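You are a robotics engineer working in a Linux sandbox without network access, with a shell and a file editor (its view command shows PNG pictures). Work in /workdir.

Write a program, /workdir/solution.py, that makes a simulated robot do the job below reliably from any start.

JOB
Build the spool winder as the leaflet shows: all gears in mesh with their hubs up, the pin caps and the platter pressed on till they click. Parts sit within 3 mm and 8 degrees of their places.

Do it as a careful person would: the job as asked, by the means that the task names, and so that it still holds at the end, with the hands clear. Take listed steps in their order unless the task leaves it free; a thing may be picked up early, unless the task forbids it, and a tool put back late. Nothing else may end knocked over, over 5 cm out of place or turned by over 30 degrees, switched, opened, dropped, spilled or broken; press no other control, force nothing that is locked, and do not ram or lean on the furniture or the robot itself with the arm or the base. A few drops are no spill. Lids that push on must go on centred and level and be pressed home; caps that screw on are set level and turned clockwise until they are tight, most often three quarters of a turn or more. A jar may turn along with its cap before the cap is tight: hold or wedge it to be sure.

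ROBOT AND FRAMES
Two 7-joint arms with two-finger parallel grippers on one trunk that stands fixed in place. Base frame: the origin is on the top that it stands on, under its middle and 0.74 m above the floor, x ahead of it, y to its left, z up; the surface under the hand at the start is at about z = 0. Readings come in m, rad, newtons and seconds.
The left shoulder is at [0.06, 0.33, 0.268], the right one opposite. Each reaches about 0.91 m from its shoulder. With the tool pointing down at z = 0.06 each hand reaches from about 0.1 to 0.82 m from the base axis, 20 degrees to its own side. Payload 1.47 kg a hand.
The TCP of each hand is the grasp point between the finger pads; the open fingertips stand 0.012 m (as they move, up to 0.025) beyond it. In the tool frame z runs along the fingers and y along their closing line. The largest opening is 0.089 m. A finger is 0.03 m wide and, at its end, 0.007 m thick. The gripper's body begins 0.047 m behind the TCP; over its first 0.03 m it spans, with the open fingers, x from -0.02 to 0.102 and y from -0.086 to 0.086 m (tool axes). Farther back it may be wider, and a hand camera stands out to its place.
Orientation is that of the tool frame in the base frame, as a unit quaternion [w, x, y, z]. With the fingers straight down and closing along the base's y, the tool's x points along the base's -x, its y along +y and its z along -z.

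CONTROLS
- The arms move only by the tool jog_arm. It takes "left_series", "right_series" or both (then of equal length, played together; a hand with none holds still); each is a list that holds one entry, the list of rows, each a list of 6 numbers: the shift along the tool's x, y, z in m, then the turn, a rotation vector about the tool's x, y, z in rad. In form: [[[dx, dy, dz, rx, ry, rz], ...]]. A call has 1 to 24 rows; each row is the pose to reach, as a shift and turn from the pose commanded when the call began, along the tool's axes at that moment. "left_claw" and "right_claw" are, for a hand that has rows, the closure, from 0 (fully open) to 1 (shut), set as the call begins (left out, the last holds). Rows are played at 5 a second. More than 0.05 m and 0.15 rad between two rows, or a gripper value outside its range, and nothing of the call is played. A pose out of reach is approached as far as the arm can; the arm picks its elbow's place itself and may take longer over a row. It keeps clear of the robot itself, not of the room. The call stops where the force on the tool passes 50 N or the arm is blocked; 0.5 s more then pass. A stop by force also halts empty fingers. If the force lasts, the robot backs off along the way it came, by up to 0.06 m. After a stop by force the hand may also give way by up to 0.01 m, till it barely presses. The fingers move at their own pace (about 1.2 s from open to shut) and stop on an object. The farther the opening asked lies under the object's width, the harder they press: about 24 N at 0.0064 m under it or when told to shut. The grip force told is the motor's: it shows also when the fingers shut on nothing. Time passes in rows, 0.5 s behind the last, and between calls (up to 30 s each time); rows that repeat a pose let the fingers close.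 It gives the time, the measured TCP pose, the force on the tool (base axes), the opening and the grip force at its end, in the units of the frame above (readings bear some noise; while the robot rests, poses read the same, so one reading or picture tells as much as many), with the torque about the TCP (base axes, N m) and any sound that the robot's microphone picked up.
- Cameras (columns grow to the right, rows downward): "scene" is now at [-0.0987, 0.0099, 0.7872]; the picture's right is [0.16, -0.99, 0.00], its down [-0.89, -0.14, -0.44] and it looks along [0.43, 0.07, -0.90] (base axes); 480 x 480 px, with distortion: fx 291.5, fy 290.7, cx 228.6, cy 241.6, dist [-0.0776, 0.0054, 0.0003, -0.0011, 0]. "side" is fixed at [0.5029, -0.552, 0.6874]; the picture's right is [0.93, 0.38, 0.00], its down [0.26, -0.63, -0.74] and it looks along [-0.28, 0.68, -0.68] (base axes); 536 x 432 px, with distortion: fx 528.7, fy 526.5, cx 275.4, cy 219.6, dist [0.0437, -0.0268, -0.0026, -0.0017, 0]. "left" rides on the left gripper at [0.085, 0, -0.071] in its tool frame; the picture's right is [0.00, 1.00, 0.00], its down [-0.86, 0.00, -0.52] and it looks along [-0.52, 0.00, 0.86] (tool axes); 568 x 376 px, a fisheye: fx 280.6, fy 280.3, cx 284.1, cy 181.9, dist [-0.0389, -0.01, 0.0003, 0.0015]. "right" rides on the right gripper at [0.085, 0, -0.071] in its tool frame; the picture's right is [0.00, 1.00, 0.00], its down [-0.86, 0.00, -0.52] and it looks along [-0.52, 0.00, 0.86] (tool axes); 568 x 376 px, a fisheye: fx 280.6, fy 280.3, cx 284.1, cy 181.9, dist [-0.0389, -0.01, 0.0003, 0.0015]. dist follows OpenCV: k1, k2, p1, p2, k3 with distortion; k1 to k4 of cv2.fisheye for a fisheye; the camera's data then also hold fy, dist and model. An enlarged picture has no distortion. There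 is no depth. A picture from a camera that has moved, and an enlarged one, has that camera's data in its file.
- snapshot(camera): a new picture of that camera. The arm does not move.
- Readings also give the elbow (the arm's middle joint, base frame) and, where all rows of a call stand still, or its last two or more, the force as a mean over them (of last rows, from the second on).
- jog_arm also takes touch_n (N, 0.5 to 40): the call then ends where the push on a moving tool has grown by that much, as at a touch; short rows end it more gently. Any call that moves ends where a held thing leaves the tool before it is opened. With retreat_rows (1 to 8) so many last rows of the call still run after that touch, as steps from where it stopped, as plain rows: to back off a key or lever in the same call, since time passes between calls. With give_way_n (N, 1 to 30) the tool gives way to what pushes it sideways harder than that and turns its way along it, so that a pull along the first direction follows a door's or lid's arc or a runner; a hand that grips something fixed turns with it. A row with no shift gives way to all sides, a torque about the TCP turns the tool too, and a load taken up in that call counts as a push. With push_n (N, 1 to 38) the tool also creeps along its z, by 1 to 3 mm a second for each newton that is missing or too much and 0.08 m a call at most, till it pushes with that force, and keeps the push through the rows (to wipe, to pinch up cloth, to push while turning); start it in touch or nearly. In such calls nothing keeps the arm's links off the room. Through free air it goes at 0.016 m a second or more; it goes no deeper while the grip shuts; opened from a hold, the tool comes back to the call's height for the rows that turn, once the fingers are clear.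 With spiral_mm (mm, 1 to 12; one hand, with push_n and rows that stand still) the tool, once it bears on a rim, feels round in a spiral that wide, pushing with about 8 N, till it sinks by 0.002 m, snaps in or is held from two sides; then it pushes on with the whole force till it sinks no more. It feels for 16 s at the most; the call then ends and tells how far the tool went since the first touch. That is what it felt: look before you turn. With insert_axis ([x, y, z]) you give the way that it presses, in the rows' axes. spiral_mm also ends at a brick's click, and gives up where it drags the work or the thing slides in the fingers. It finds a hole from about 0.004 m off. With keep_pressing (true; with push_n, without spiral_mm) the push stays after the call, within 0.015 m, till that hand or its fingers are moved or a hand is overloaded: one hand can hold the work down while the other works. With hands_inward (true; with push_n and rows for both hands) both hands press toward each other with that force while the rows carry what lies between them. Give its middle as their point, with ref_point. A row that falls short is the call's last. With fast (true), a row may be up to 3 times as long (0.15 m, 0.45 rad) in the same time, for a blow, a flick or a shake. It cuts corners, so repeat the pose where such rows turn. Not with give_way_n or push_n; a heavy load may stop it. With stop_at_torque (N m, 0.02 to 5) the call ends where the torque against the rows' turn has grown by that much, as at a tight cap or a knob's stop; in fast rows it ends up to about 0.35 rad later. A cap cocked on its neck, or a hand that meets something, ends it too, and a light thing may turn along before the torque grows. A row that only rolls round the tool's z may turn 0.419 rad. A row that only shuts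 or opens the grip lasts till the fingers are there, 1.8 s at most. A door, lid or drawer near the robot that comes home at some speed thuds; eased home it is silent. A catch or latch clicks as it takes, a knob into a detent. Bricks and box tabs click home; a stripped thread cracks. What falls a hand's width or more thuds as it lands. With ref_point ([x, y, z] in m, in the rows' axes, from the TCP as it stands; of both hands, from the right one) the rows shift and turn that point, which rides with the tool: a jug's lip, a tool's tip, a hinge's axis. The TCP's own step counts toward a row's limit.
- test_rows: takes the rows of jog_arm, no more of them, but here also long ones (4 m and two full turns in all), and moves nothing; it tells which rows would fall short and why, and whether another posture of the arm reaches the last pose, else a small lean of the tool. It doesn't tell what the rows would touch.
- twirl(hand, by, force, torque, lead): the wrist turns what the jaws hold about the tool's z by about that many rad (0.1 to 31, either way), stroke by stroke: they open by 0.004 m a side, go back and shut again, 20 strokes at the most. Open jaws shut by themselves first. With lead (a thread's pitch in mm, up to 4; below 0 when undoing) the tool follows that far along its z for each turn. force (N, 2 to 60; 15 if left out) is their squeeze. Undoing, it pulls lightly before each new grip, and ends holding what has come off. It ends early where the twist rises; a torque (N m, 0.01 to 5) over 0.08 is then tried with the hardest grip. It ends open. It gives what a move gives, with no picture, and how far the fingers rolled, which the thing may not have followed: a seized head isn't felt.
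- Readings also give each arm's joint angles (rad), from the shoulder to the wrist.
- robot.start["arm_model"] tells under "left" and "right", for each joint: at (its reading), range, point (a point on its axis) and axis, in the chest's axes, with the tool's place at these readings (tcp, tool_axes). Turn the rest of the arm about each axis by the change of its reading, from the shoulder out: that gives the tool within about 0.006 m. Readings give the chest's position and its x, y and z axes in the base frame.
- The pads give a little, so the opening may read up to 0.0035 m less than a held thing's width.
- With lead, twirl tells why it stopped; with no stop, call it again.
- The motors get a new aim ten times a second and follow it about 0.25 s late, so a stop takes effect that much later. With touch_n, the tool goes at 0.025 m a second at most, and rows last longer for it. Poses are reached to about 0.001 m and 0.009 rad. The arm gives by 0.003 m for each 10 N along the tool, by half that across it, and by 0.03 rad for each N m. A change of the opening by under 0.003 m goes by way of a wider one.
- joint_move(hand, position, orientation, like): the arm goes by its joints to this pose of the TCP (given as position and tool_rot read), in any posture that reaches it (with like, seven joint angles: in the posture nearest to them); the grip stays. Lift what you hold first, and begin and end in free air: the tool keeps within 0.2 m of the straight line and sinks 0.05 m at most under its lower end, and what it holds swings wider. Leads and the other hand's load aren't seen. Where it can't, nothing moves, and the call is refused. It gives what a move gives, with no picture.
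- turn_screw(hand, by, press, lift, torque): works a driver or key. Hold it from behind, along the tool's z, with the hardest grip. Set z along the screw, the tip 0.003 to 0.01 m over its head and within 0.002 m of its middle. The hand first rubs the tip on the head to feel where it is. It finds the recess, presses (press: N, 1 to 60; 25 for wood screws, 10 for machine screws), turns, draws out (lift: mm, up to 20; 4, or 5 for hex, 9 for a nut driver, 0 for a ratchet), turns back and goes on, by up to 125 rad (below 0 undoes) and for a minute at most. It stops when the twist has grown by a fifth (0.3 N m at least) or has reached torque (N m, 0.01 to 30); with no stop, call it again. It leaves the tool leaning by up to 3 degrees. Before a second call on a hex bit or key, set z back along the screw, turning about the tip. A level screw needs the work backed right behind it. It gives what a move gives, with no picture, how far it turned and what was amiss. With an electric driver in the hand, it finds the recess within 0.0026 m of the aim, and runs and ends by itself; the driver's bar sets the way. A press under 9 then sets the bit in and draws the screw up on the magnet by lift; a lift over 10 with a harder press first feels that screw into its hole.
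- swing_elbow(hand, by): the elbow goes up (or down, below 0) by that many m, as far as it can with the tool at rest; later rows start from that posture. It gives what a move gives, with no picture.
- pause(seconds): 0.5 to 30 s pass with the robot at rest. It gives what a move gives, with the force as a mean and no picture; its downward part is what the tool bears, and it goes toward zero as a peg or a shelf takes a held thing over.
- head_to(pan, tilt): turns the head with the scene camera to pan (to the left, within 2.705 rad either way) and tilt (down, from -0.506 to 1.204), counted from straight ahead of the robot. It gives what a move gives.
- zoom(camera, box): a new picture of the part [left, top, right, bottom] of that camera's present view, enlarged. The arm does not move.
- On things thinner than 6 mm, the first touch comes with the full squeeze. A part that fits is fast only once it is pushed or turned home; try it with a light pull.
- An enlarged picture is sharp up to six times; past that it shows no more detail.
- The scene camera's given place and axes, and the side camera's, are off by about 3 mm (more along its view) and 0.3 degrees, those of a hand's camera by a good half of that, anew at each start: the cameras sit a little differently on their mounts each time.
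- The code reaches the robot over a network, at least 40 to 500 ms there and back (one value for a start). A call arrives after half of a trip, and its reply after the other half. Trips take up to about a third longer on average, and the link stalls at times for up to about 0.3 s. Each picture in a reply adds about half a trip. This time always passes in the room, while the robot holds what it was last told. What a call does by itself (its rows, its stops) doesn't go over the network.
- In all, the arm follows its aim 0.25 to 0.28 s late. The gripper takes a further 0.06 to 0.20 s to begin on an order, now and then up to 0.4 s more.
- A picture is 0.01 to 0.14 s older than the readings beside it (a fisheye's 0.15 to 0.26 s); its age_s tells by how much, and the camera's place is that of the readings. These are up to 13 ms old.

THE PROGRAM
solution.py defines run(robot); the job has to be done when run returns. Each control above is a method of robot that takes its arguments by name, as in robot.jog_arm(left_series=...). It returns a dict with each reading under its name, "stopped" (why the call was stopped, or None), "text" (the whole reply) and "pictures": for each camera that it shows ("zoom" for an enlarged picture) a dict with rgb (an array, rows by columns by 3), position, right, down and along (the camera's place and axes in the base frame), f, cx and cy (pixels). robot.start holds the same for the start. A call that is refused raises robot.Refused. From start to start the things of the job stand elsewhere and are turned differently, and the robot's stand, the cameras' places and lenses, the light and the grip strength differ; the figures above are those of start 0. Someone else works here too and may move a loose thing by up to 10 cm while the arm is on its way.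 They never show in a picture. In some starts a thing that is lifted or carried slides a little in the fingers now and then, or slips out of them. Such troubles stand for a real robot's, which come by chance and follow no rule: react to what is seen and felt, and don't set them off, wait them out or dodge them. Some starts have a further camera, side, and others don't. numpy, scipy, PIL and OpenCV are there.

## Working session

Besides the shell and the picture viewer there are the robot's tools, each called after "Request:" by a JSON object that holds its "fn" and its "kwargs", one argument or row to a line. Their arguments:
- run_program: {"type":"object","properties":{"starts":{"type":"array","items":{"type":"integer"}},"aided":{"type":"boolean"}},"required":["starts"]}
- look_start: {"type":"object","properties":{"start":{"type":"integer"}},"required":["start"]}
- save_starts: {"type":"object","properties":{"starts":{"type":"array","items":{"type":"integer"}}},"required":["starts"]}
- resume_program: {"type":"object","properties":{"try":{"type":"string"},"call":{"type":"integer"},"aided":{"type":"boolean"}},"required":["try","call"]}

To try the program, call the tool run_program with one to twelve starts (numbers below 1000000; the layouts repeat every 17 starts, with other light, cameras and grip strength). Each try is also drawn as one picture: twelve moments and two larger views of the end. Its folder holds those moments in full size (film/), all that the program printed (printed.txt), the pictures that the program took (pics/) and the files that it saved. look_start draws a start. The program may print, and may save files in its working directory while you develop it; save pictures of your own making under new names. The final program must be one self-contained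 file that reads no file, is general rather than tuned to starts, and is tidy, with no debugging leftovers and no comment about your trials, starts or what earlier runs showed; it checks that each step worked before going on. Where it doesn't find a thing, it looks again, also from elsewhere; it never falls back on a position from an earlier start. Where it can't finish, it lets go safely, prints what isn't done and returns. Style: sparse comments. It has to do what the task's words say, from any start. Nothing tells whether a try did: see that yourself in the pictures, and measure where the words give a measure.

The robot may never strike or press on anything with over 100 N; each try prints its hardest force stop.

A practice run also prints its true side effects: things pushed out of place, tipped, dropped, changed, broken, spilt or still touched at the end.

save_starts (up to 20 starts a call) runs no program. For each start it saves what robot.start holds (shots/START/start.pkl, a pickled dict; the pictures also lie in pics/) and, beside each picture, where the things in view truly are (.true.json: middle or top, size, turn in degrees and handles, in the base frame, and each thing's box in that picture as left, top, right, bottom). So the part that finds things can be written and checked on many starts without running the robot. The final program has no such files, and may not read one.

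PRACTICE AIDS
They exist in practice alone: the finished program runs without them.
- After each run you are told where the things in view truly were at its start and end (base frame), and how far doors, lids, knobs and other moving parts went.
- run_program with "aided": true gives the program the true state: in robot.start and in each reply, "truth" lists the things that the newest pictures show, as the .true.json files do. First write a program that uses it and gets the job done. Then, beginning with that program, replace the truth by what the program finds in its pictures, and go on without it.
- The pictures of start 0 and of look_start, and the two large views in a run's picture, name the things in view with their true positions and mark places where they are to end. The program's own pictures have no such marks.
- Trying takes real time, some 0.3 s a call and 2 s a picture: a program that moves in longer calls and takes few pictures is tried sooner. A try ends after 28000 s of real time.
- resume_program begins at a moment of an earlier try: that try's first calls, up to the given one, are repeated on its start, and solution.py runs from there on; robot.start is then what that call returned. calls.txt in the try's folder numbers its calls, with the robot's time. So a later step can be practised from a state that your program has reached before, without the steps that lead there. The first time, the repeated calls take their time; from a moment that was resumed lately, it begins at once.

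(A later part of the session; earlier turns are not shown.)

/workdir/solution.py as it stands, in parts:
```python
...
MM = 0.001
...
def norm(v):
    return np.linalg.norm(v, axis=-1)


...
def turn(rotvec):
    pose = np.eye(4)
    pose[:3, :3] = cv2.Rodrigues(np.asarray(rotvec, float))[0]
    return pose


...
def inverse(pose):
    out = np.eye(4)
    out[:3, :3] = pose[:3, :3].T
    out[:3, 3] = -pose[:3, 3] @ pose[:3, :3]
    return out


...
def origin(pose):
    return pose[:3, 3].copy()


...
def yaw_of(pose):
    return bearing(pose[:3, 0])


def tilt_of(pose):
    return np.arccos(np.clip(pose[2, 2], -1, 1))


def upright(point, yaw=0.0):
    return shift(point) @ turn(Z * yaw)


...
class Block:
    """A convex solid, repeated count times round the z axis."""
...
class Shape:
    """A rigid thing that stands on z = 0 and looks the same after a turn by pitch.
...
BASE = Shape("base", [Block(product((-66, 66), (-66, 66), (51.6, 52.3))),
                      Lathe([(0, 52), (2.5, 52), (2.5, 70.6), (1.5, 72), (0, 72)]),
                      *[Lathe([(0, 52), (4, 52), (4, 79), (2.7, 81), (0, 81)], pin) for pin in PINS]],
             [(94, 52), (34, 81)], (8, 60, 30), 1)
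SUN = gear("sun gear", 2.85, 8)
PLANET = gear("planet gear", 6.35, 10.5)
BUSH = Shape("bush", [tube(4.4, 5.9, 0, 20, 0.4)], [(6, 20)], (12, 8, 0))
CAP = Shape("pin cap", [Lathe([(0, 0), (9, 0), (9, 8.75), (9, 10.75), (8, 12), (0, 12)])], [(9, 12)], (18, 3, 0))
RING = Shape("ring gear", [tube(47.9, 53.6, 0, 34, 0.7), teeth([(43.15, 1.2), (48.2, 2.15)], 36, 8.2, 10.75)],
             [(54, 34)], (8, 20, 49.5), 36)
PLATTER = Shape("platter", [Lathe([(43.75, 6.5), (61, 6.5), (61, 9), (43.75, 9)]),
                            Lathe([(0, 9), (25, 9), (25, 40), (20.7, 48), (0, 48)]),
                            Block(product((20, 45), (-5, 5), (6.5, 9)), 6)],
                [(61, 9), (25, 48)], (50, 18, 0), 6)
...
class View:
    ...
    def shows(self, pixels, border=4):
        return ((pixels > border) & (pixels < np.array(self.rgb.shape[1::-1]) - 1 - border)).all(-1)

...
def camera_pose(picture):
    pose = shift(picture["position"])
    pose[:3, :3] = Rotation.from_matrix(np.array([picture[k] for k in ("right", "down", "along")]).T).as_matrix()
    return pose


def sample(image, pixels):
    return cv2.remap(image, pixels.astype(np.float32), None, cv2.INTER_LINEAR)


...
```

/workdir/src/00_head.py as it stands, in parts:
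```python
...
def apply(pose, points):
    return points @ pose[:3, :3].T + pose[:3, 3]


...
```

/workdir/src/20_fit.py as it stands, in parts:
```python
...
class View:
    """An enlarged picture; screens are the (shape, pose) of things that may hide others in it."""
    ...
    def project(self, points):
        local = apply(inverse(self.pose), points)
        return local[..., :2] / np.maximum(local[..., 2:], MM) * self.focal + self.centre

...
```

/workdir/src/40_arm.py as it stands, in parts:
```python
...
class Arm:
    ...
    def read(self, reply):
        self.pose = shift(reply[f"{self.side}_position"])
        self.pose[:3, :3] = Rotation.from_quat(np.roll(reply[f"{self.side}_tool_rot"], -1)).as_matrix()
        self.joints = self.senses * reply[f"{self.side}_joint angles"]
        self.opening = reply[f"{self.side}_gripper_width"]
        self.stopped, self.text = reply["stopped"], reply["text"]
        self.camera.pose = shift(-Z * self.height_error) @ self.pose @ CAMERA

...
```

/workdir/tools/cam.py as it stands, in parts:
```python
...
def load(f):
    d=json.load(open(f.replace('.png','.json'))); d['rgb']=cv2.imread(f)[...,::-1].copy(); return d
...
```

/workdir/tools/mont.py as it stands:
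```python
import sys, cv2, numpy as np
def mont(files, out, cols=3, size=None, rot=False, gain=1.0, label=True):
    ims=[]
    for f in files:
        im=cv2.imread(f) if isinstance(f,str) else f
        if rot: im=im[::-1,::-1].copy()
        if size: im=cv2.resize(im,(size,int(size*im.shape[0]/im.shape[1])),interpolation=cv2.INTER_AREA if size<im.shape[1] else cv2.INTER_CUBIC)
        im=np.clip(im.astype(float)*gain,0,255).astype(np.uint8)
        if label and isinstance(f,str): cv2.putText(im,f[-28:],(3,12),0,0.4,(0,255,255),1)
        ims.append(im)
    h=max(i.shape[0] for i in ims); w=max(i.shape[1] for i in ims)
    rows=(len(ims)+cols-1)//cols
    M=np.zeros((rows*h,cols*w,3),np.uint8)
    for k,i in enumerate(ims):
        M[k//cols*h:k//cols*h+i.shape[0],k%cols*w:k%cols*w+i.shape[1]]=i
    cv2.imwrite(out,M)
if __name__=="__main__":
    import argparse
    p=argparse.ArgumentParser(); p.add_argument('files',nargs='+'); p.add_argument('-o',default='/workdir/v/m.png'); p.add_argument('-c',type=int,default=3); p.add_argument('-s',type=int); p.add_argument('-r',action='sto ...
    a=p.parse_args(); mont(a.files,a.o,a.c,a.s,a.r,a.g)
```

Request:
{"fn": "run_program", "kwargs": {
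  "starts": [9],
  "aided": true
}}

```text
start 9: the program ran to its end; ended at 95 s after 59 calls; force stops 0; side effects: sw bush is still touched; picture: runs/007_start9/film.png
truly, at the start (base frame, m): winder base middle [0.351, 0.144, 0.041], turned -100.0 degrees; sun gear middle [0.329, 0.286, 0.01], turned 77.0 degrees; bronze bush middle [0.504, 0.136, 0.01], turned 106.0 degrees; planet gear middle [0.347, -0.103, 0.01], turned -34.0 degrees; bronze bush middle [0.311, 0.006, 0.01], turned 67.0 degrees; planet gear middle [0.143, 0.201, 0.01], turned 45.0 degrees; bronze bush middle [0.428, -0.105, 0.01], turned 71.0 degrees; planet gear middle [0.27, -0.135, 0.01], turned 18.0 degrees; ring gear middle [0.21, 0.382, 0.017], turned -68.0 degrees; pin cap middle [0.232, 0.043, 0.006], turned 99.0 degrees; pin cap middle [0.255, -0.043, 0.006], turned -173.0 degrees; pin cap middle [0.169, 0.116, 0.006], turned 84.0 degrees; spool platter middle [0.384, 0.41, 0.024], turned 149.0 degrees; spool winder leaflet middle [0.646, 0.161, 0.133], turned -91.0 degrees; radio module middle [0.403, -0.282, 0.019], turned -96.0 degrees
truly, at the end (base frame, m): winder base middle [0.351, 0.144, 0.041], turned -100.0 degrees; sun gear middle [0.357, 0.143, 0.064], turned 74.0 degrees; bronze bush middle [0.337, 0.12, 0.064], turned 36.0 degrees; planet gear middle [0.347, -0.103, 0.01], turned -34.0 degrees; bronze bush middle [0.386, 0.139, 0.135], turned -100.0 degrees; planet gear middle [0.143, 0.201, 0.01], turned 45.0 degrees; bronze bush middle [0.428, -0.105, 0.01], turned 71.0 degrees; planet gear middle [0.27, -0.135, 0.01], turned 18.0 degrees; ring gear middle [0.21, 0.382, 0.017], turned -68.0 degrees; pin cap middle [0.232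, 0.043, 0.006], turned 99.0 degrees; pin cap middle [0.255, -0.043, 0.006], turned -173.0 degrees; pin cap middle [0.169, 0.116, 0.006], turned 84.0 degrees; spool platter middle [0.384, 0.41, 0.024], turned 149.0 degrees; spool winder leaflet middle [0.646, 0.161, 0.133], turned -91.0 degrees; radio module middle [0.403, -0.282, 0.019], turned -96.0 degrees
Traceback (most recent call last):
  File "solution.py", line 721, in run
    try: (globals().get("main") or _run)(Spy(robot))
         ~~~~~~~~~~~~~~~~~~~~~~~~~~~~~~~^^^^^^^^^^^^
  File "solution.py", line 798, in main
    arm.move(shift(Z * (entry + gap)) @ aim(), step=.008, rest=1); note("  miss", ps(inverse(aim()) @ arm.pose))
    ~~~~~~~~^^^^^^^^^^^^^^^^^^^^^^^^^^^^^^^^^^^^^^^^^^^^^^^^^^^^^
  File "solution.py", line 551, in move
    self.expect(goal)
    ~~~~~~~~~~~^^^^^^
  File "solution.py", line 559, in expect
    raise Trouble(f"the {self.side} hand did not get to its place: {self.stopped or 'out of reach'}")
<run_path>.Trouble: the right hand did not get to its place: out of reach
calls 59 time 95.2 cpu 6
```

```bash
cd /workdir; cat > tools/vw.py <<'E'
import sys,pickle,glob,cv2,numpy as np,argparse
from mont import mont
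p=argparse.ArgumentParser();p.add_argument('run');p.add_argument('calls',nargs='*');p.add_argument('-c',type=int,default=4);p.add_argument('-s',type=int,default=450);p.add_argument('-n',action='store_true');p.add_argument('-g',type=float,default=1.2)
a=p.parse_args()
V=pickle.load(open(glob.glob('/workdir/runs/%03d_*/views.pkl'%int(a.run))[0],'rb'))
want=set()
for c in a.calls:
    x=list(map(int,c.split('-')));want|=set(range(x[0],x[-1]+1))
ims=[]
for v in V:
    if want and v['call'] not in want: continue
    im=cv2.imdecode(v['png'],1);k=a.s/im.shape[1];im=cv2.resize(im,None,fx=k,fy=k,interpolation=cv2.INTER_AREA if k<1 else cv2.INTER_CUBIC)
    if not a.n:
        for m in v['marks']:
            for u in m[3]: im[int((u[1]+.5)*k),int((u[0]+.5)*k)]=(255,0,255)
    cv2.putText(im,'%d '%v['call']+' '.join('%s %.2f'%(m[0][:6],m[2]) for m in v['marks'][:5]),(3,12),0,.42,(0,255,255),1);ims.append(im)
mont(ims,'/workdir/v/m.png',a.c,gain=a.g)
E
cut -c1-230 runs/007*/log.txt | head -120; python3 tools/vw.py 7 1-45
```

```text
   0     0 ===== sun gear
   0     0 stance 2.1688177395449184 (329.0 286.0 34.5 y105.0 t180.0) [ 1.16  0.79 -0.    1.06  0.    1.29 -0.67]
   1     5    joint l 1 []  -> [302.8 329.7 546.1] F [0.3, 0.6, 0.0] w 0.0888 0.1 q [-0.9 -0.5  0.3  1.5 -2.7 -1.6  2.7]  
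   2     8    joint r 1 []  -> [329.7 286.2 170.7] F [0.5, 1.0, 0.3] w 0.0887 0.1 q [ 1.2  0.8  0.   1.  -0.   1.3 -0.7]  
   3     8    fit sun gear (329.6 286.7 0.1 y-13.3 t0.0) q0.45
   4    11    jog_a r 7 [  0.84   0.04 122.2 ] {'right_claw': 0.69} -> [327.6 287.3  46.6] F [0.3, 0.5, -0.7] w 0.0277 0.0 q [ 1.2  0.9 -0.   1.2  0.   1.  -0.7]  {"right joints allow a turn about the tool's z of": [4.014, -2.618]
   5    12    jog_a r 4 [-1.16  1.76 12.09] {'touch_n': 5} -> [330.1 287.8  35.9] F [-0.6, -0.5, -0.6] w 0.0277 0.1 q [ 1.2  0.9 -0.   1.2  0.   1.  -0.7]  {"right joints allow a turn about the tool's z of": [4.014, -2.618]}
   6    14    jog_a r 1 [0. 0. 0.] {'right_claw': 1.0} -> [330.6 287.7  35.7] F [0.2, 0.1, 0.6] w 0.016 27.5 q [ 1.2  0.9 -0.   1.2  0.   1.  -0.7]  {"right joints allow a turn about the tool's z of": [4.014, -2.618], 'right_mean 
   7    16    jog_a r 5 [  -0.44   -0.46 -134.31]  -> [332.1 284.5 169.7] F [-0.1, 0.2, -1.1] w 0.016 27.9 q [ 1.2  0.8  0.   1.1 -0.   1.3 -0.7]  {"right joints allow a turn about the tool's z of": [4.014, -2.618]}
   8    16   prior (-0.8 -1.5 35.7 y118.2 t179.6)
   8    16    fit sun gear (-1.4 -0.2 35.6 y118.4 t179.0) q0.46
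   8    16    fit sun gear (-1.4 0.0 35.7 y117.9 t179.6) q0.47
   8    16 stance 5.279822840375162 (354.8 144.4 87.7 y107.9 t179.6) [ 1.02  0.34 -0.01  1.77  0.    1.02 -0.87]
   9    18    joint l 1 []  -> [303.1 330.1 546.2] F [1.2, 0.2, 0.5] w 0.0888 0.1 q [-0.9 -0.5  0.3  1.5 -2.7 -1.6  2.7]  
  10    21    joint r 1 []  -> [354.2 143.8 169.7] F [-0.7, -0.5, 0.2] w 0.016 28.1 q [ 1.   0.3  0.   1.8 -0.   1.  -0.9]  
  11    21    fit base (355.4 142.2 0.1 y170.7 t0.0) q0.53
  12    21   prior (-1.4 0.0 35.7 y117.9 t179.6)
  12    21    fit sun gear (-1.5 -0.2 35.4 y117.9 t179.5) q0.49
  12    21    fit sun gear (-1.7 -0.2 35.6 y117.9 t179.6) q0.48
  13    25    jog_a r 7 [-0.32  0.41 47.98]  -> [354.4 144.7 121.6] F [0.1, -0.1, 0.0] w 0.016 27.7 q [ 1.   0.4  0.   1.8 -0.   0.9 -0.9]  {"right joints allow a turn about the tool's z of": [4.538, -2.793]}
  13    25   miss (1.3 -0.0 -33.9 y0.2 t0.2)
  14    25    fit base (355.6 143.5 0.9 y170.4 t0.0) q0.57
  15    25   prior (-1.7 -0.2 35.6 y117.9 t179.6)
  15    25    fit sun gear (-1.3 -0.0 35.6 y117.8 t179.7) q0.49
  15    25    fit sun gear (-1.3 -0.1 35.6 y117.9 t179.7) q0.49
  16    28    jog_a r 2 [-0.36  0.65  7.08]  -> [354.9 144.2 114.8] F [0.1, -0.1, 0.4] w 0.016 28.3 q [ 1.   0.4  0.   1.8 -0.   0.9 -0.9]  {"right joints allow a turn about the tool's z of": [4.538, -2.793]}
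  16    28   miss (-0.2 -0.2 -26.3 y-0.1 t0.2)
  17    29    jog_a r 2 [0.32 0.35 3.28]  -> [356.1 144.5 111.4] F [0.8, -0.5, -0.4] w 0.016 27.8 q [ 1.   0.4  0.   1.8 -0.   0.9 -0.9]  {"right joints allow a turn about the tool's z of": [4.538, -2.793]}
  17    29   miss (-0.3 1.0 -22.9 y-0.1 t0.2)
  18    33    jog_a r 14 [ 0.4  -1.06 26.87] {'touch_n': 4} -> [355.6 144.6  89.8] F [-0.7, -1.5, 0.6] w 0.016 27.8 q [ 1.   0.5  0.   1.9 -0.   0.8 -0.9] stopped in row 14 (right hand): the force on the tool changed by as much as
  18    33   short (-0.2 0.4 -1.3 y-0.1 t0.4)
  19    33   prior (-1.3 -0.1 35.6 y117.9 t179.7)
  19    33    fit sun gear (-1.4 -0.3 35.3 y118.5 t179.1) q0.53
  19    33    fit sun gear (-1.6 -0.1 35.6 y117.9 t179.6) q0.52
  19    33    TRUE winder base [0.351, 0.144, 0.041] -100.0 0 [0.0, 0.081]
  19    33    TRUE sun gear [0.356, 0.144, 0.064] 80.0 0 [0.054, 0.073]
  20    35    jog_a r 1 [0. 0. 0.] {'right_claw': 0.76} -> [354.8 145.5  89.7] F [-1.0, -1.0, -0.5] w 0.0209 0.1 q [ 1.   0.5  0.   1.8 -0.   0.8 -0.9]  {"right joints allow a turn about the tool's z of": [4.538, -2.793], 'right_m
  21    37    jog_a r 7 [ -0.    0.  -80.3]  -> [355.4 144.8 170.7] F [1.0, -0.7, -0.5] w 0.0209 0.0 q [ 1.   0.3  0.   1.8 -0.   1.  -0.9]  {"right joints allow a turn about the tool's z of": [4.538, -2.269]}
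  22    37    fit base (355.2 142.3 -0.4 y170.8 t0.0) q0.59
  22    37    TRUE winder base [0.351, 0.144, 0.041] -100.0 0 [0.0, 0.081]
  22    37    TRUE sun gear [0.356, 0.144, 0.064] 79.0 0 [0.054, 0.073]
  22    37    fit sun gear (355.3 142.4 51.5 y-7.9 t0.0) q0.34
  22    37   seated (-0.1 -0.0 51.9 y-178.7 t0.0)
  22    37 ===== bush
  22    37 stance 1.2737489702377818 (504.0 136.0 31.5 y120.0 t180.0) [ 0.81  0.66 -0.    1.28  0.    1.2  -1.28]
  23    39    joint l 1 []  -> [303.1 330.1 546.2] F [0.0, 0.3, -0.5] w 0.0888 0.1 q [-0.9 -0.5  0.3  1.5 -2.7 -1.6  2.7]  
  24    41    joint r 1 []  -> [504.  136.2 170.4] F [0.5, -0.2, 0.3] w 0.0209 0.0 q [ 0.8  0.7 -0.   1.3  0.   1.2 -1.3]  
  25    41    fit bush (503.5 136.6 -0.0 y16.0 t0.0) q0.65
  26    44    jog_a r 7 [  1.12  -0.24 120.9 ] {'right_claw': 0.73} -> [503.9 137.9  49.8] F [-0.3, 0.2, -1.1] w 0.0241 0.2 q [ 0.8  0.8  0.   1.4 -0.   0.9 -1.3]  {"right joints allow a turn about the tool's z of": [4.712, -2.094
  27    45    jog_a r 5 [-1.06 -0.95 18.3 ] {'touch_n': 5} -> [502.5 135.3  30.4] F [0.4, 0.1, -0.3] w 0.0241 0.1 q [ 0.8  0.8  0.   1.4 -0.   0.9 -1.3]  {"right joints allow a turn about the tool's z of": [4.712, -2.094]}
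  28    47    jog_a r 1 [0. 0. 0.] {'right_claw': 1.0} -> [502.8 135.3  30.6] F [0.8, -0.5, 0.9] w 0.0118 27.9 q [ 0.8  0.8  0.   1.4 -0.   0.9 -1.3]  {"right joints allow a turn about the tool's z of": [4.712, -2.094], 'right_mea
  29    49    jog_a r 5 [   0.42    1.8  -139.4 ]  -> [503.1 137.9 168.9] F [0.0, 0.0, -0.4] w 0.0118 27.7 q [ 0.8  0.7  0.   1.3  0.   1.2 -1.3]  {"right joints allow a turn about the tool's z of": [4.712, -1.92]}
  30    49   prior (0.8 1.2 30.6 y103.9 t179.7)
  30    49    fit bush (-0.8 -0.1 30.8 y103.9 t179.3) q0.56
  30    49    fit bush (-0.2 -0.1 30.6 y103.9 t179.8) q0.54
  30    49 stance 10.18213099222007 (336.4 119.3 82.2 y49.7 t179.8) [ 1.04  0.25 -0.02  1.9   0.    0.99  0.15]
  31    51    joint l 1 []  -> [303.1 330.1 546.2] F [-0.2, -0.5, 0.4] w 0.0888 0.0 q [-0.9 -0.5  0.3  1.5 -2.7 -1.6  2.7]  
  32    54    joint r 1 []  -> [336.3 119.7 170.4] F [0.1, 0.2, -0.1] w 0.0118 27.5 q [ 1.1  0.2 -0.   1.9  0.   1.   0.1]  
  33    54    fit base (356.4 143.0 -0.2 y170.7 t0.0) q0.58
  34    54   prior (-0.2 -0.1 30.6 y103.9 t179.8)
  34    54    fit bush (-1.1 -0.0 30.9 y103.9 t179.3) q0.57
  34    54    fit bush (-0.5 -0.0 30.5 y103.9 t179.8) q0.53
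  35    57    jog_a r 7 [ 1.5   0.69 45.08]  -> [337.8 121.2 125.1] F [-0.5, 0.7, 0.4] w 0.0118 27.7 q [ 1.1  0.3 -0.   2.   0.   0.9  0.1]  {"right joints allow a turn about the tool's z of": [3.491, -3.316]}
  35    57   miss (0.8 -0.4 -42.8 y-0.2 t0.2)
  36    57    fit base (356.1 144.0 1.3 y170.6 t0.0) q0.63
  37    57   prior (-0.5 -0.0 30.5 y103.9 t179.8)
  37    57    fit bush (-1.3 -0.4 31.0 y103.9 t179.3) q0.56
  37    57    fit bush (-0.6 -0.3 30.5 y103.9 t179.7) q0.53
  38    60    jog_a r 2 [-0.19 -0.18  6.27]  -> [336.8 119.9 118.6] F [0.8, -0.2, -0.3] w 0.0118 28.0 q [ 1.1  0.3 -0.   2.   0.   0.9  0.2]  {"right joints allow a turn about the tool's z of": [3.491, -3.84]}
  38    60   miss (-1.5 0.4 -34.8 y0.2 t0.2)
  39    61    jog_a r 2 [ 1.46 -0.25  2.77]  -> [338.1 122.2 116.4] F [-0.2, -0.2, 0.8] w 0.0118 28.0 q [ 1.1  0.3 -0.   2.   0.   0.9  0.2]  {"right joints allow a turn about the tool's z of": [3.491, -3.84]}
  39    61   miss (1.1 -0.1 -32.6 y0.2 t0.2)
  40    66    jog_a r 19 [-1.26  0.06 36.57] {'touch_n': 4} -> [337.2 120.4  84.8] F [0.7, -0.2, 0.1] w 0.0118 28.0 q [ 1.   0.4 -0.   2.   0.   0.8  0.1] stopped in row 19 (right hand): the force on the tool changed by as much as
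  40    66   short (-0.8 0.2 -1.0 y-0.1 t0.5)
  41    66   prior (-0.6 -0.3 30.5 y103.9 t179.7)
  41    66    fit bush (-0.2 -0.3 30.3 y103.9 t179.7) q0.62
  41    66    fit bush (-0.4 -0.3 30.5 y103.9 t179.7) q0.60
  41    66    TRUE winder base [0.351, 0.144, 0.041] -100.0 0 [0.0, 0.081]
  41    66    TRUE bronze bush [0.337, 0.12, 0.064] 36.0 0 [0.054, 0.074]
  42    68    jog_a r 1 [0. 0. 0.] {'right_claw': 0.81} -> [337.8 121.2  84.3] F [0.1, 0.4, -0.3] w 0.0169 0.1 q [ 1.   0.4 -0.   2.   0.   0.8  0.1]  {"right joints allow a turn about the tool's z of": [3.491, -3.84], 'right_mean
  43    70    jog_a r 7 [  0.    0.  -85.7]  -> [338.  121.1 169. ] F [0.4, -1.4, 0.2] w 0.0169 0.0 q [ 1.   0.3 -0.   1.9  0.   1.   0.2]  {"right joints allow a turn about the tool's z of": [2.967, -3.316]}
  44    70    fit base (356.2 144.5 1.5 y170.6 t0.0) q0.68
  44    70    TRUE winder base [0.351, 0.144, 0.041] -100.0 0 [0.0, 0.081]
  44    70    TRUE bronze bush [0.337, 0.12, 0.064] 36.0 0 [0.054, 0.074]
  44    70    fit bush (337.1 121.3 56.2 y-54.3 t0.0) q0.46
  44    70   seated (15.0 26.0 54.8 y135.1 t0.0)
  44    70 ===== bush
  44    70 stance 1.2234600063134904 (311.0 6.0 31.5 y30.0 t180.0) [ 0.93 -0.09  0.    2.32  0.    0.91  0.41]
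  45    72    joint l 1 []  -> [303.1 330.  546.2] F [0.3, 1.3, -0.5] w 0.0888 0.1 q [-0.9 -0.5  0.3  1.5 -2.7 -1.6  2.7]  
  46    74    joint r 1 []  -> [311.4   6.5 170.4] F [0.6, 0.3, 0.4] w 0.0169 0.0 q [ 1.  -0.1 -0.1  2.3 -0.   0.9  0.4]  
  47    74    fit bush (311.2 6.6 0.0 y-23.0 t0.0) q0.60
  48    78    jog_a r 7 [ -0.07  -0.37 120.9 ] {'right_claw': 0.73} -> [310.3   6.4  49.7] F [-0.7, -0.5, 1.2] w 0.0241 0.1 q [ 1.   0.2 -0.   2.4  0.   0.5  0.4]  {"right joints allow a turn about the tool's z of": [2.793, -4.189
  49    80    jog_a r 5 [ 0.88  0.3  18.2 ] {'touch_n': 5} -> [312.1   6.2  30.2] F [-0.1, -0.3, 1.1] w 0.0241 0.0 q [ 1.   0.2 -0.   2.4  0.   0.5  0.4]  {"right joints allow a turn about the tool's z of": [2.793, -4.189]}
  50    81    jog_a r 1 [0. 0. 0.] {'right_claw': 1.0} -> [312.    6.2  30.3] F [0.4, -0.3, -0.2] w 0.0116 28.3 q [ 1.   0.2 -0.   2.4  0.   0.5  0.4]  {"right joints allow a turn about the tool's z of": [2.793, -4.189], 'right_me
  51    83    jog_a r 5 [  -0.28   -1.5  -139.69]  -> [311.7   9.  171.6] F [-0.1, -0.4, -0.9] w 0.0116 27.8 q [ 0.9 -0.1 -0.   2.3  0.   0.9  0.4]  {"right joints allow a turn about the tool's z of": [2.618, -3.491]}
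  52    83   prior (-0.5 -0.5 30.3 y53.0 t179.7)
  52    83    fit bush (-0.4 -0.1 29.9 y53.0 t179.7) q0.49
  52    83    fit bush (-0.8 -0.1 30.3 y53.0 t179.7) q0.49
  52    83 stance inf (385.0 139.2 83.8 y-136.4 t179.7) [-1.36 -1.72  1.03  1.6   1.72  2.11  2.65]
  53    85    joint l 1 []  -> [303.1 330.  546.2] F [-0.3, -0.5, 0.5] w 0.0888 0.0 q [-0.9 -0.5  0.3  1.5 -2.7 -1.6  2.7]  
  54    89    joint r 1 []  -> [ 293.2 -155.   233.9] F [0.7, 0.4, -0.7] w 0.0116 27.6 q [-1.3 -1.2  1.3  2.   0.7  2.3  2.4]  
  55    91    joint r 1 []  -> [384.3 140.  170.2] F [-0.4, -0.2, -0.2] w 0.0116 28.3 q [-1.4 -1.7  1.   1.6  1.7  2.1  2.7]  
  56    91    fit base (355.4 142.5 1.5 y170.6 t0.0) q0.73
  57    91   prior (-0.8 -0.1 30.3 y53.0 t179.7)
  57    91    fit bush (-1.9 0.3 30.9 y53.0 t178.9) q0.55
  57    91    fit bush (-1.0 0.4 30.3 y53.0 t179.7) q0.50
  58    94    jog_a r 7 [ 1.9  -2.12 43.49]  -> [385.5 138.7 155.1] F [0.7, -0.1, -0.3] w 0.0116 27.7 q [-1.3 -1.7  1.1  1.6  1.7  2.   2.6]  {'right hand out of reach, approached as far as the arm can': "row 3 (row 3: the arm wou
  59    95    jog_a r 5 [ 1.92 -0.47 28.38]  -> [385.5 138.7 155. ] F [-1.0, -0.2, -0.1] w 0.0116 27.7 q [-1.3 -1.7  1.1  1.6  1.7  2.   2.6]  {'right hand out of reach, approached as far as the arm can': "row 1 (row 1: the arm wo
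  59    95 Traceback (most recent call last):
  File "solution.py", line 721, in run
    try: (globals().get("main") or _run)(Spy(robot))
         ~~~~~~~~~~~~~~~~~~~~~~~~~~~~~~~^^^^^^^^^^^^
  File "solution.py", line 798, in main
    arm.move(shift(Z * (entry + gap)) @ aim(), step=.008, rest=1); note("  miss", ps(inverse(aim()) @ arm.pose))
    ~~~~~~~~^^^^^^^^^^^^^^^^^^^^^^^^^^^^^^^^^^^^^^^^^^^^^^^^^^^^^
  File "solution.py", line 551, in move
    self.expect(goal)
    ~~~~~~~~~~~^^^^^^
  File "solution.py", line 559, in expect
    raise Trouble(f"the {self.side} hand did not get to its place: {self.stopped or 'out of reach'}")
```

View /workdir/v/m.png

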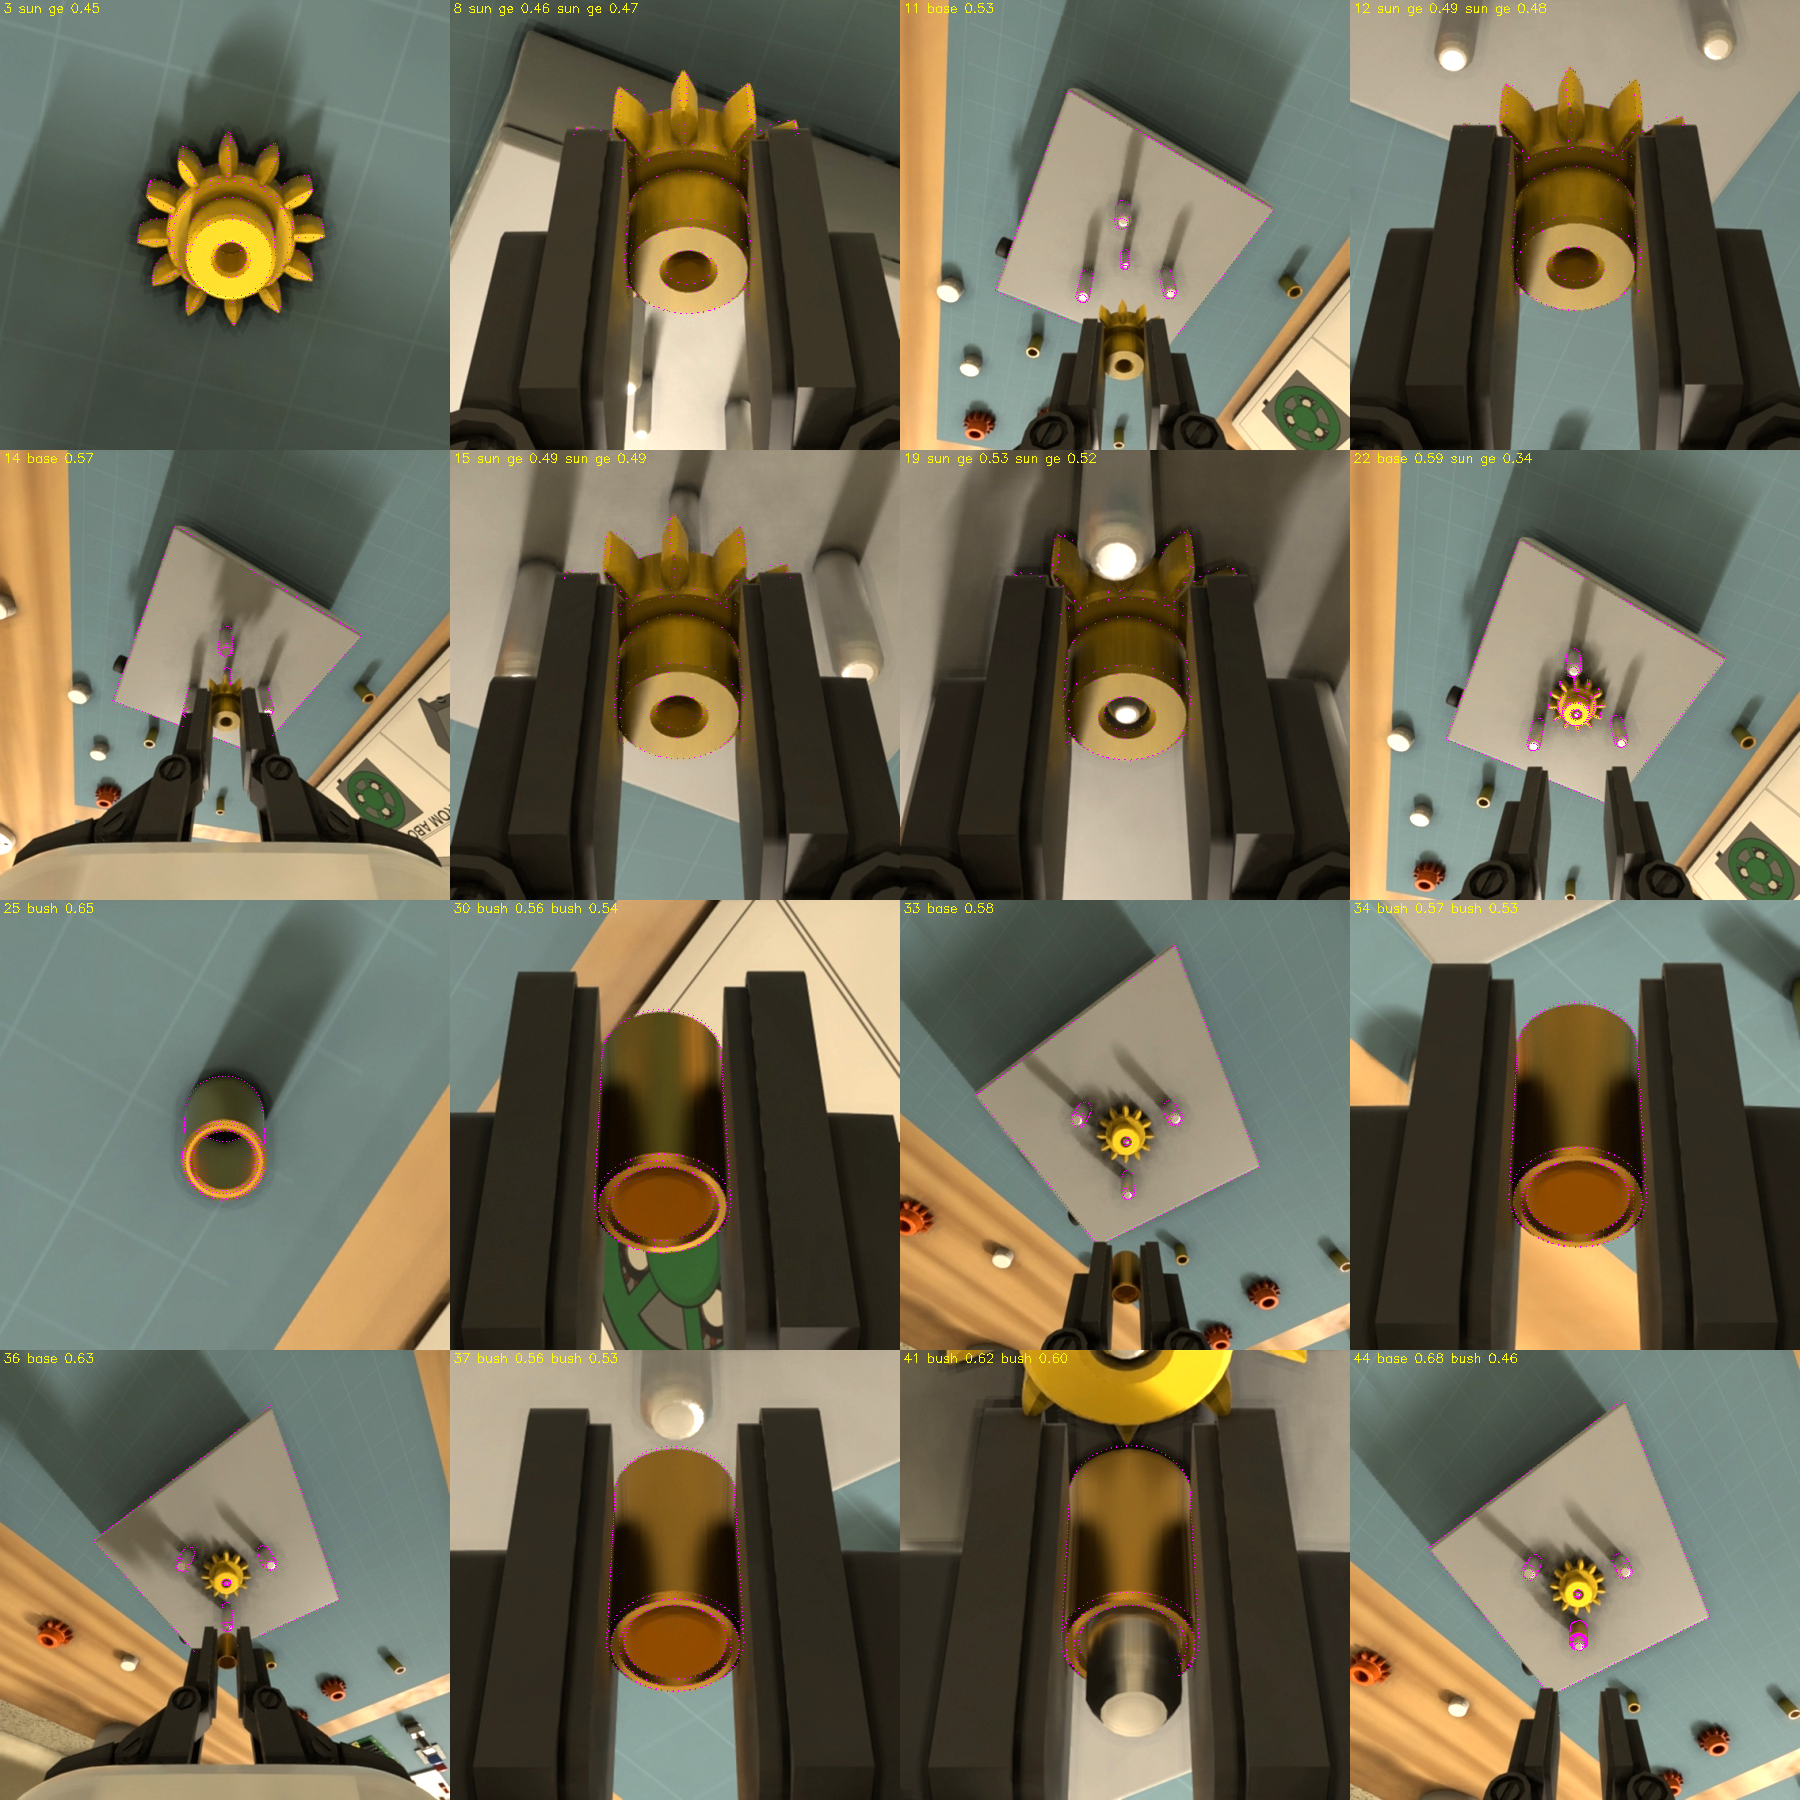

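```bash
cd /workdir; cat > /tmp/e.py <<'E'
import sys,pickle; sys.path[:0]=['/workdir','/workdir/tools']
exec(''.join(open('/workdir/src/'+f).read() for f in('00_head.py','10_shapes.py','20_fit.py')))
from mont import mont
np.set_printoptions(precision=2,suppress=True,linewidth=170)
V={v['call']:v for v in pickle.load(open('/workdir/runs/007_start9/views.pkl','rb'))}
ims=[]
for c in (11,33,44,56):
    v=V[c]; im=cv2.imdecode(v['png'],1); view=View(dict(v,rgb=im[...,::-1]),v['pose']); P=v['marks'][0][1]
    for sx,sy in((1,1),(1,-1),(-1,-1),(-1,1)):
        u=view.project(apply(P,np.array([sx*.066,sy*.066,.052])))
        ims.append(cv2.resize(cv2.getRectSubPix(im,(70,70),tuple(map(float,u))),None,fx=5,fy=5,interpolation=cv2.INTER_CUBIC))
mont(ims,'/workdir/v/m.png',4,gain=1.2)
E
python3 /tmp/e.py
```

```text
(no output)
```

View /workdir/v/m.png

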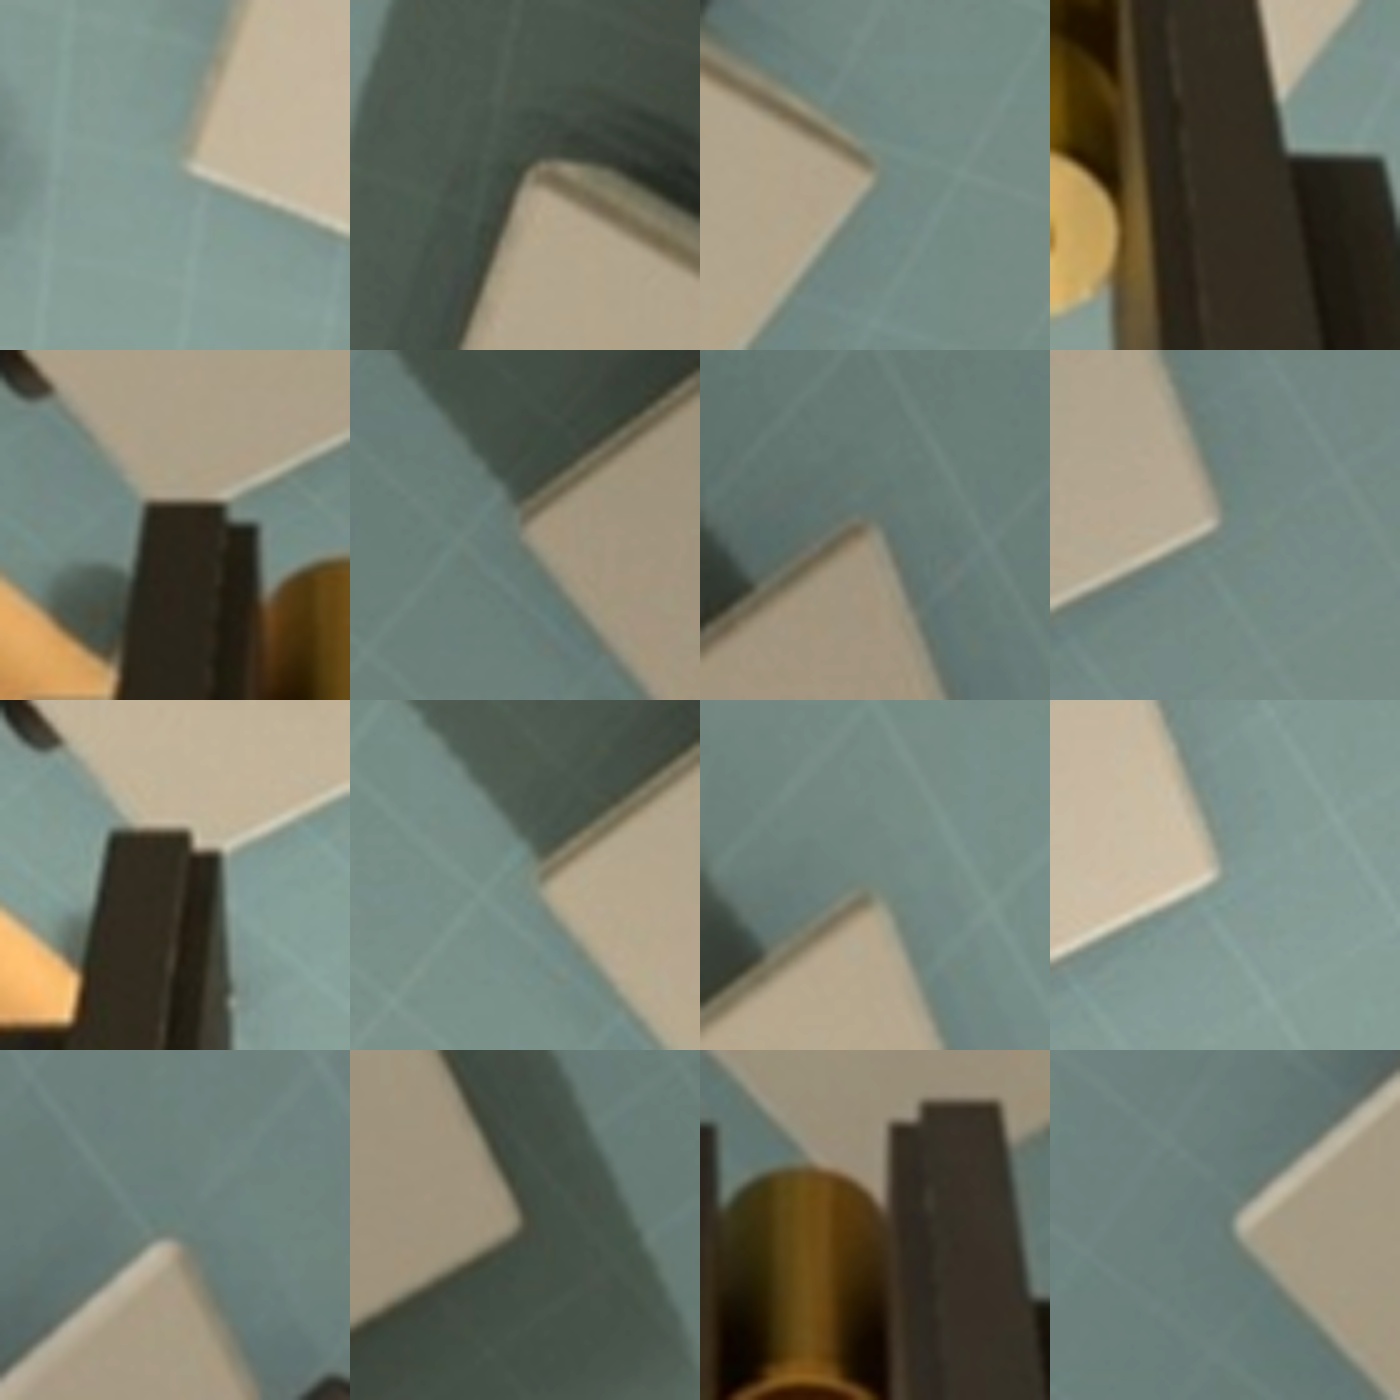

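```bash
cd /workdir; cat > tools/lib.py <<'E'
import sys,pickle,glob,time; sys.path[:0]=['/workdir/tools']
exec(compile(''.join(open(f).read() for f in sorted(glob.glob('/workdir/src/*.py'))),'/workdir/solution.py','exec'))
from mont import mont
from lay import truth
np.set_printoptions(precision=2,suppress=True,linewidth=190)
def ps(p): return "(%.1f %.1f %.1f y%.1f t%.1f)" % (*(origin(p) * 1e3), np.degrees(yaw_of(p)), np.degrees(tilt_of(p)))
def views(run):
    V={}
    for v in pickle.load(open(glob.glob('/workdir/runs/%03d_*/views.pkl'%run)[0],'rb')):
        V[v['call']]=v
    return V
def mkview(v):
    SH={s.name:s for s in (BASE,SUN,BUSH,PLANET,CAP,RING,PLATTER)}
    def sh(n,r):
        if n in SH: return SH[n]
        half=r/MM-18; return Shape("fingers",[Block(product((half+.5,half+10),(-15,15),(0,45)),2)],[(half+18,45)],(0,0,0))
    return View(dict(v,rgb=cv2.imdecode(v['png'],1)[...,::-1]),v['pose'],[(sh(n,r),p) for n,r,p in v['screens']])
E
cat > /tmp/e.py <<'E'
import sys; sys.path[:0]=['/workdir/tools']
from lib import *
L=pickle.load(open('/workdir/v/cal5.pkl','rb'))
P=upright([.3099,.1714,0],np.radians(-1.1))
out=[]
for i in [0,1,2,3,4,5,6,7,8,9]:
    v=View(L[i],camera_pose(L[i]))
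    for k in range(4):
        F=P@turn(Z*k*np.pi/2); eye=apply(inverse(F),origin(v.pose))
        th=np.arctan2(.065-eye[0],eye[2]-.053); n=np.array([np.cos(th),0,np.sin(th)])
        ys=np.linspace(-.055,.055,45); hs=np.arange(-1,5,.05)
        pts=np.array([.064,0,.052])+ys[:,None,None]*Y+hs[None,:,None]*MM*n
        px=v.project(apply(F,pts)); ok=v.shows(px).all(1)
        ok&=ok[::-1]
        if ok.sum()<10: continue
        pr=sample(cv2.GaussianBlur(v.rgb.astype(np.float32),(0,0),.7),px[ok]); g=np.median(norm(np.diff(pr,axis=1)),0)
        out.append((np.degrees(th),hs[g.argmax()]+.025,i,k))
for o in sorted(out): print("%.0f %.2f v%d e%d"%o,end=' | ')
E
python3 /tmp/e.py
```

```text
-6 0.18 v8 e1 | -6 4.93 v2 e3 | -4 3.28 v6 e0 | -3 2.88 v4 e0 | -3 1.93 v0 e2 | 5 2.08 v4 e3 | 8 1.98 v6 e1 | 11 1.98 v0 e3 | 19 1.93 v2 e2 | 20 1.98 v8 e0 | 21 2.13 v8 e2 | 22 2.28 v2 e0 | 28 2.13 v0 e1 | 31 2.03 v6 e3 | 33 2.18 v4 e1 | 38 2.23 v0 e0 | 38 2.18 v4 e2 | 39 2.18 v6 e2 | 40 2.08 v2 e1 | 40 2.13 v8 e3 | 47 1.63 v5 e2 | 47 1.58 v1 e0 | 47 1.88 v7 e2 | 48 2.08 v3 e1 | 49 2.08 v9 e3 | 
```

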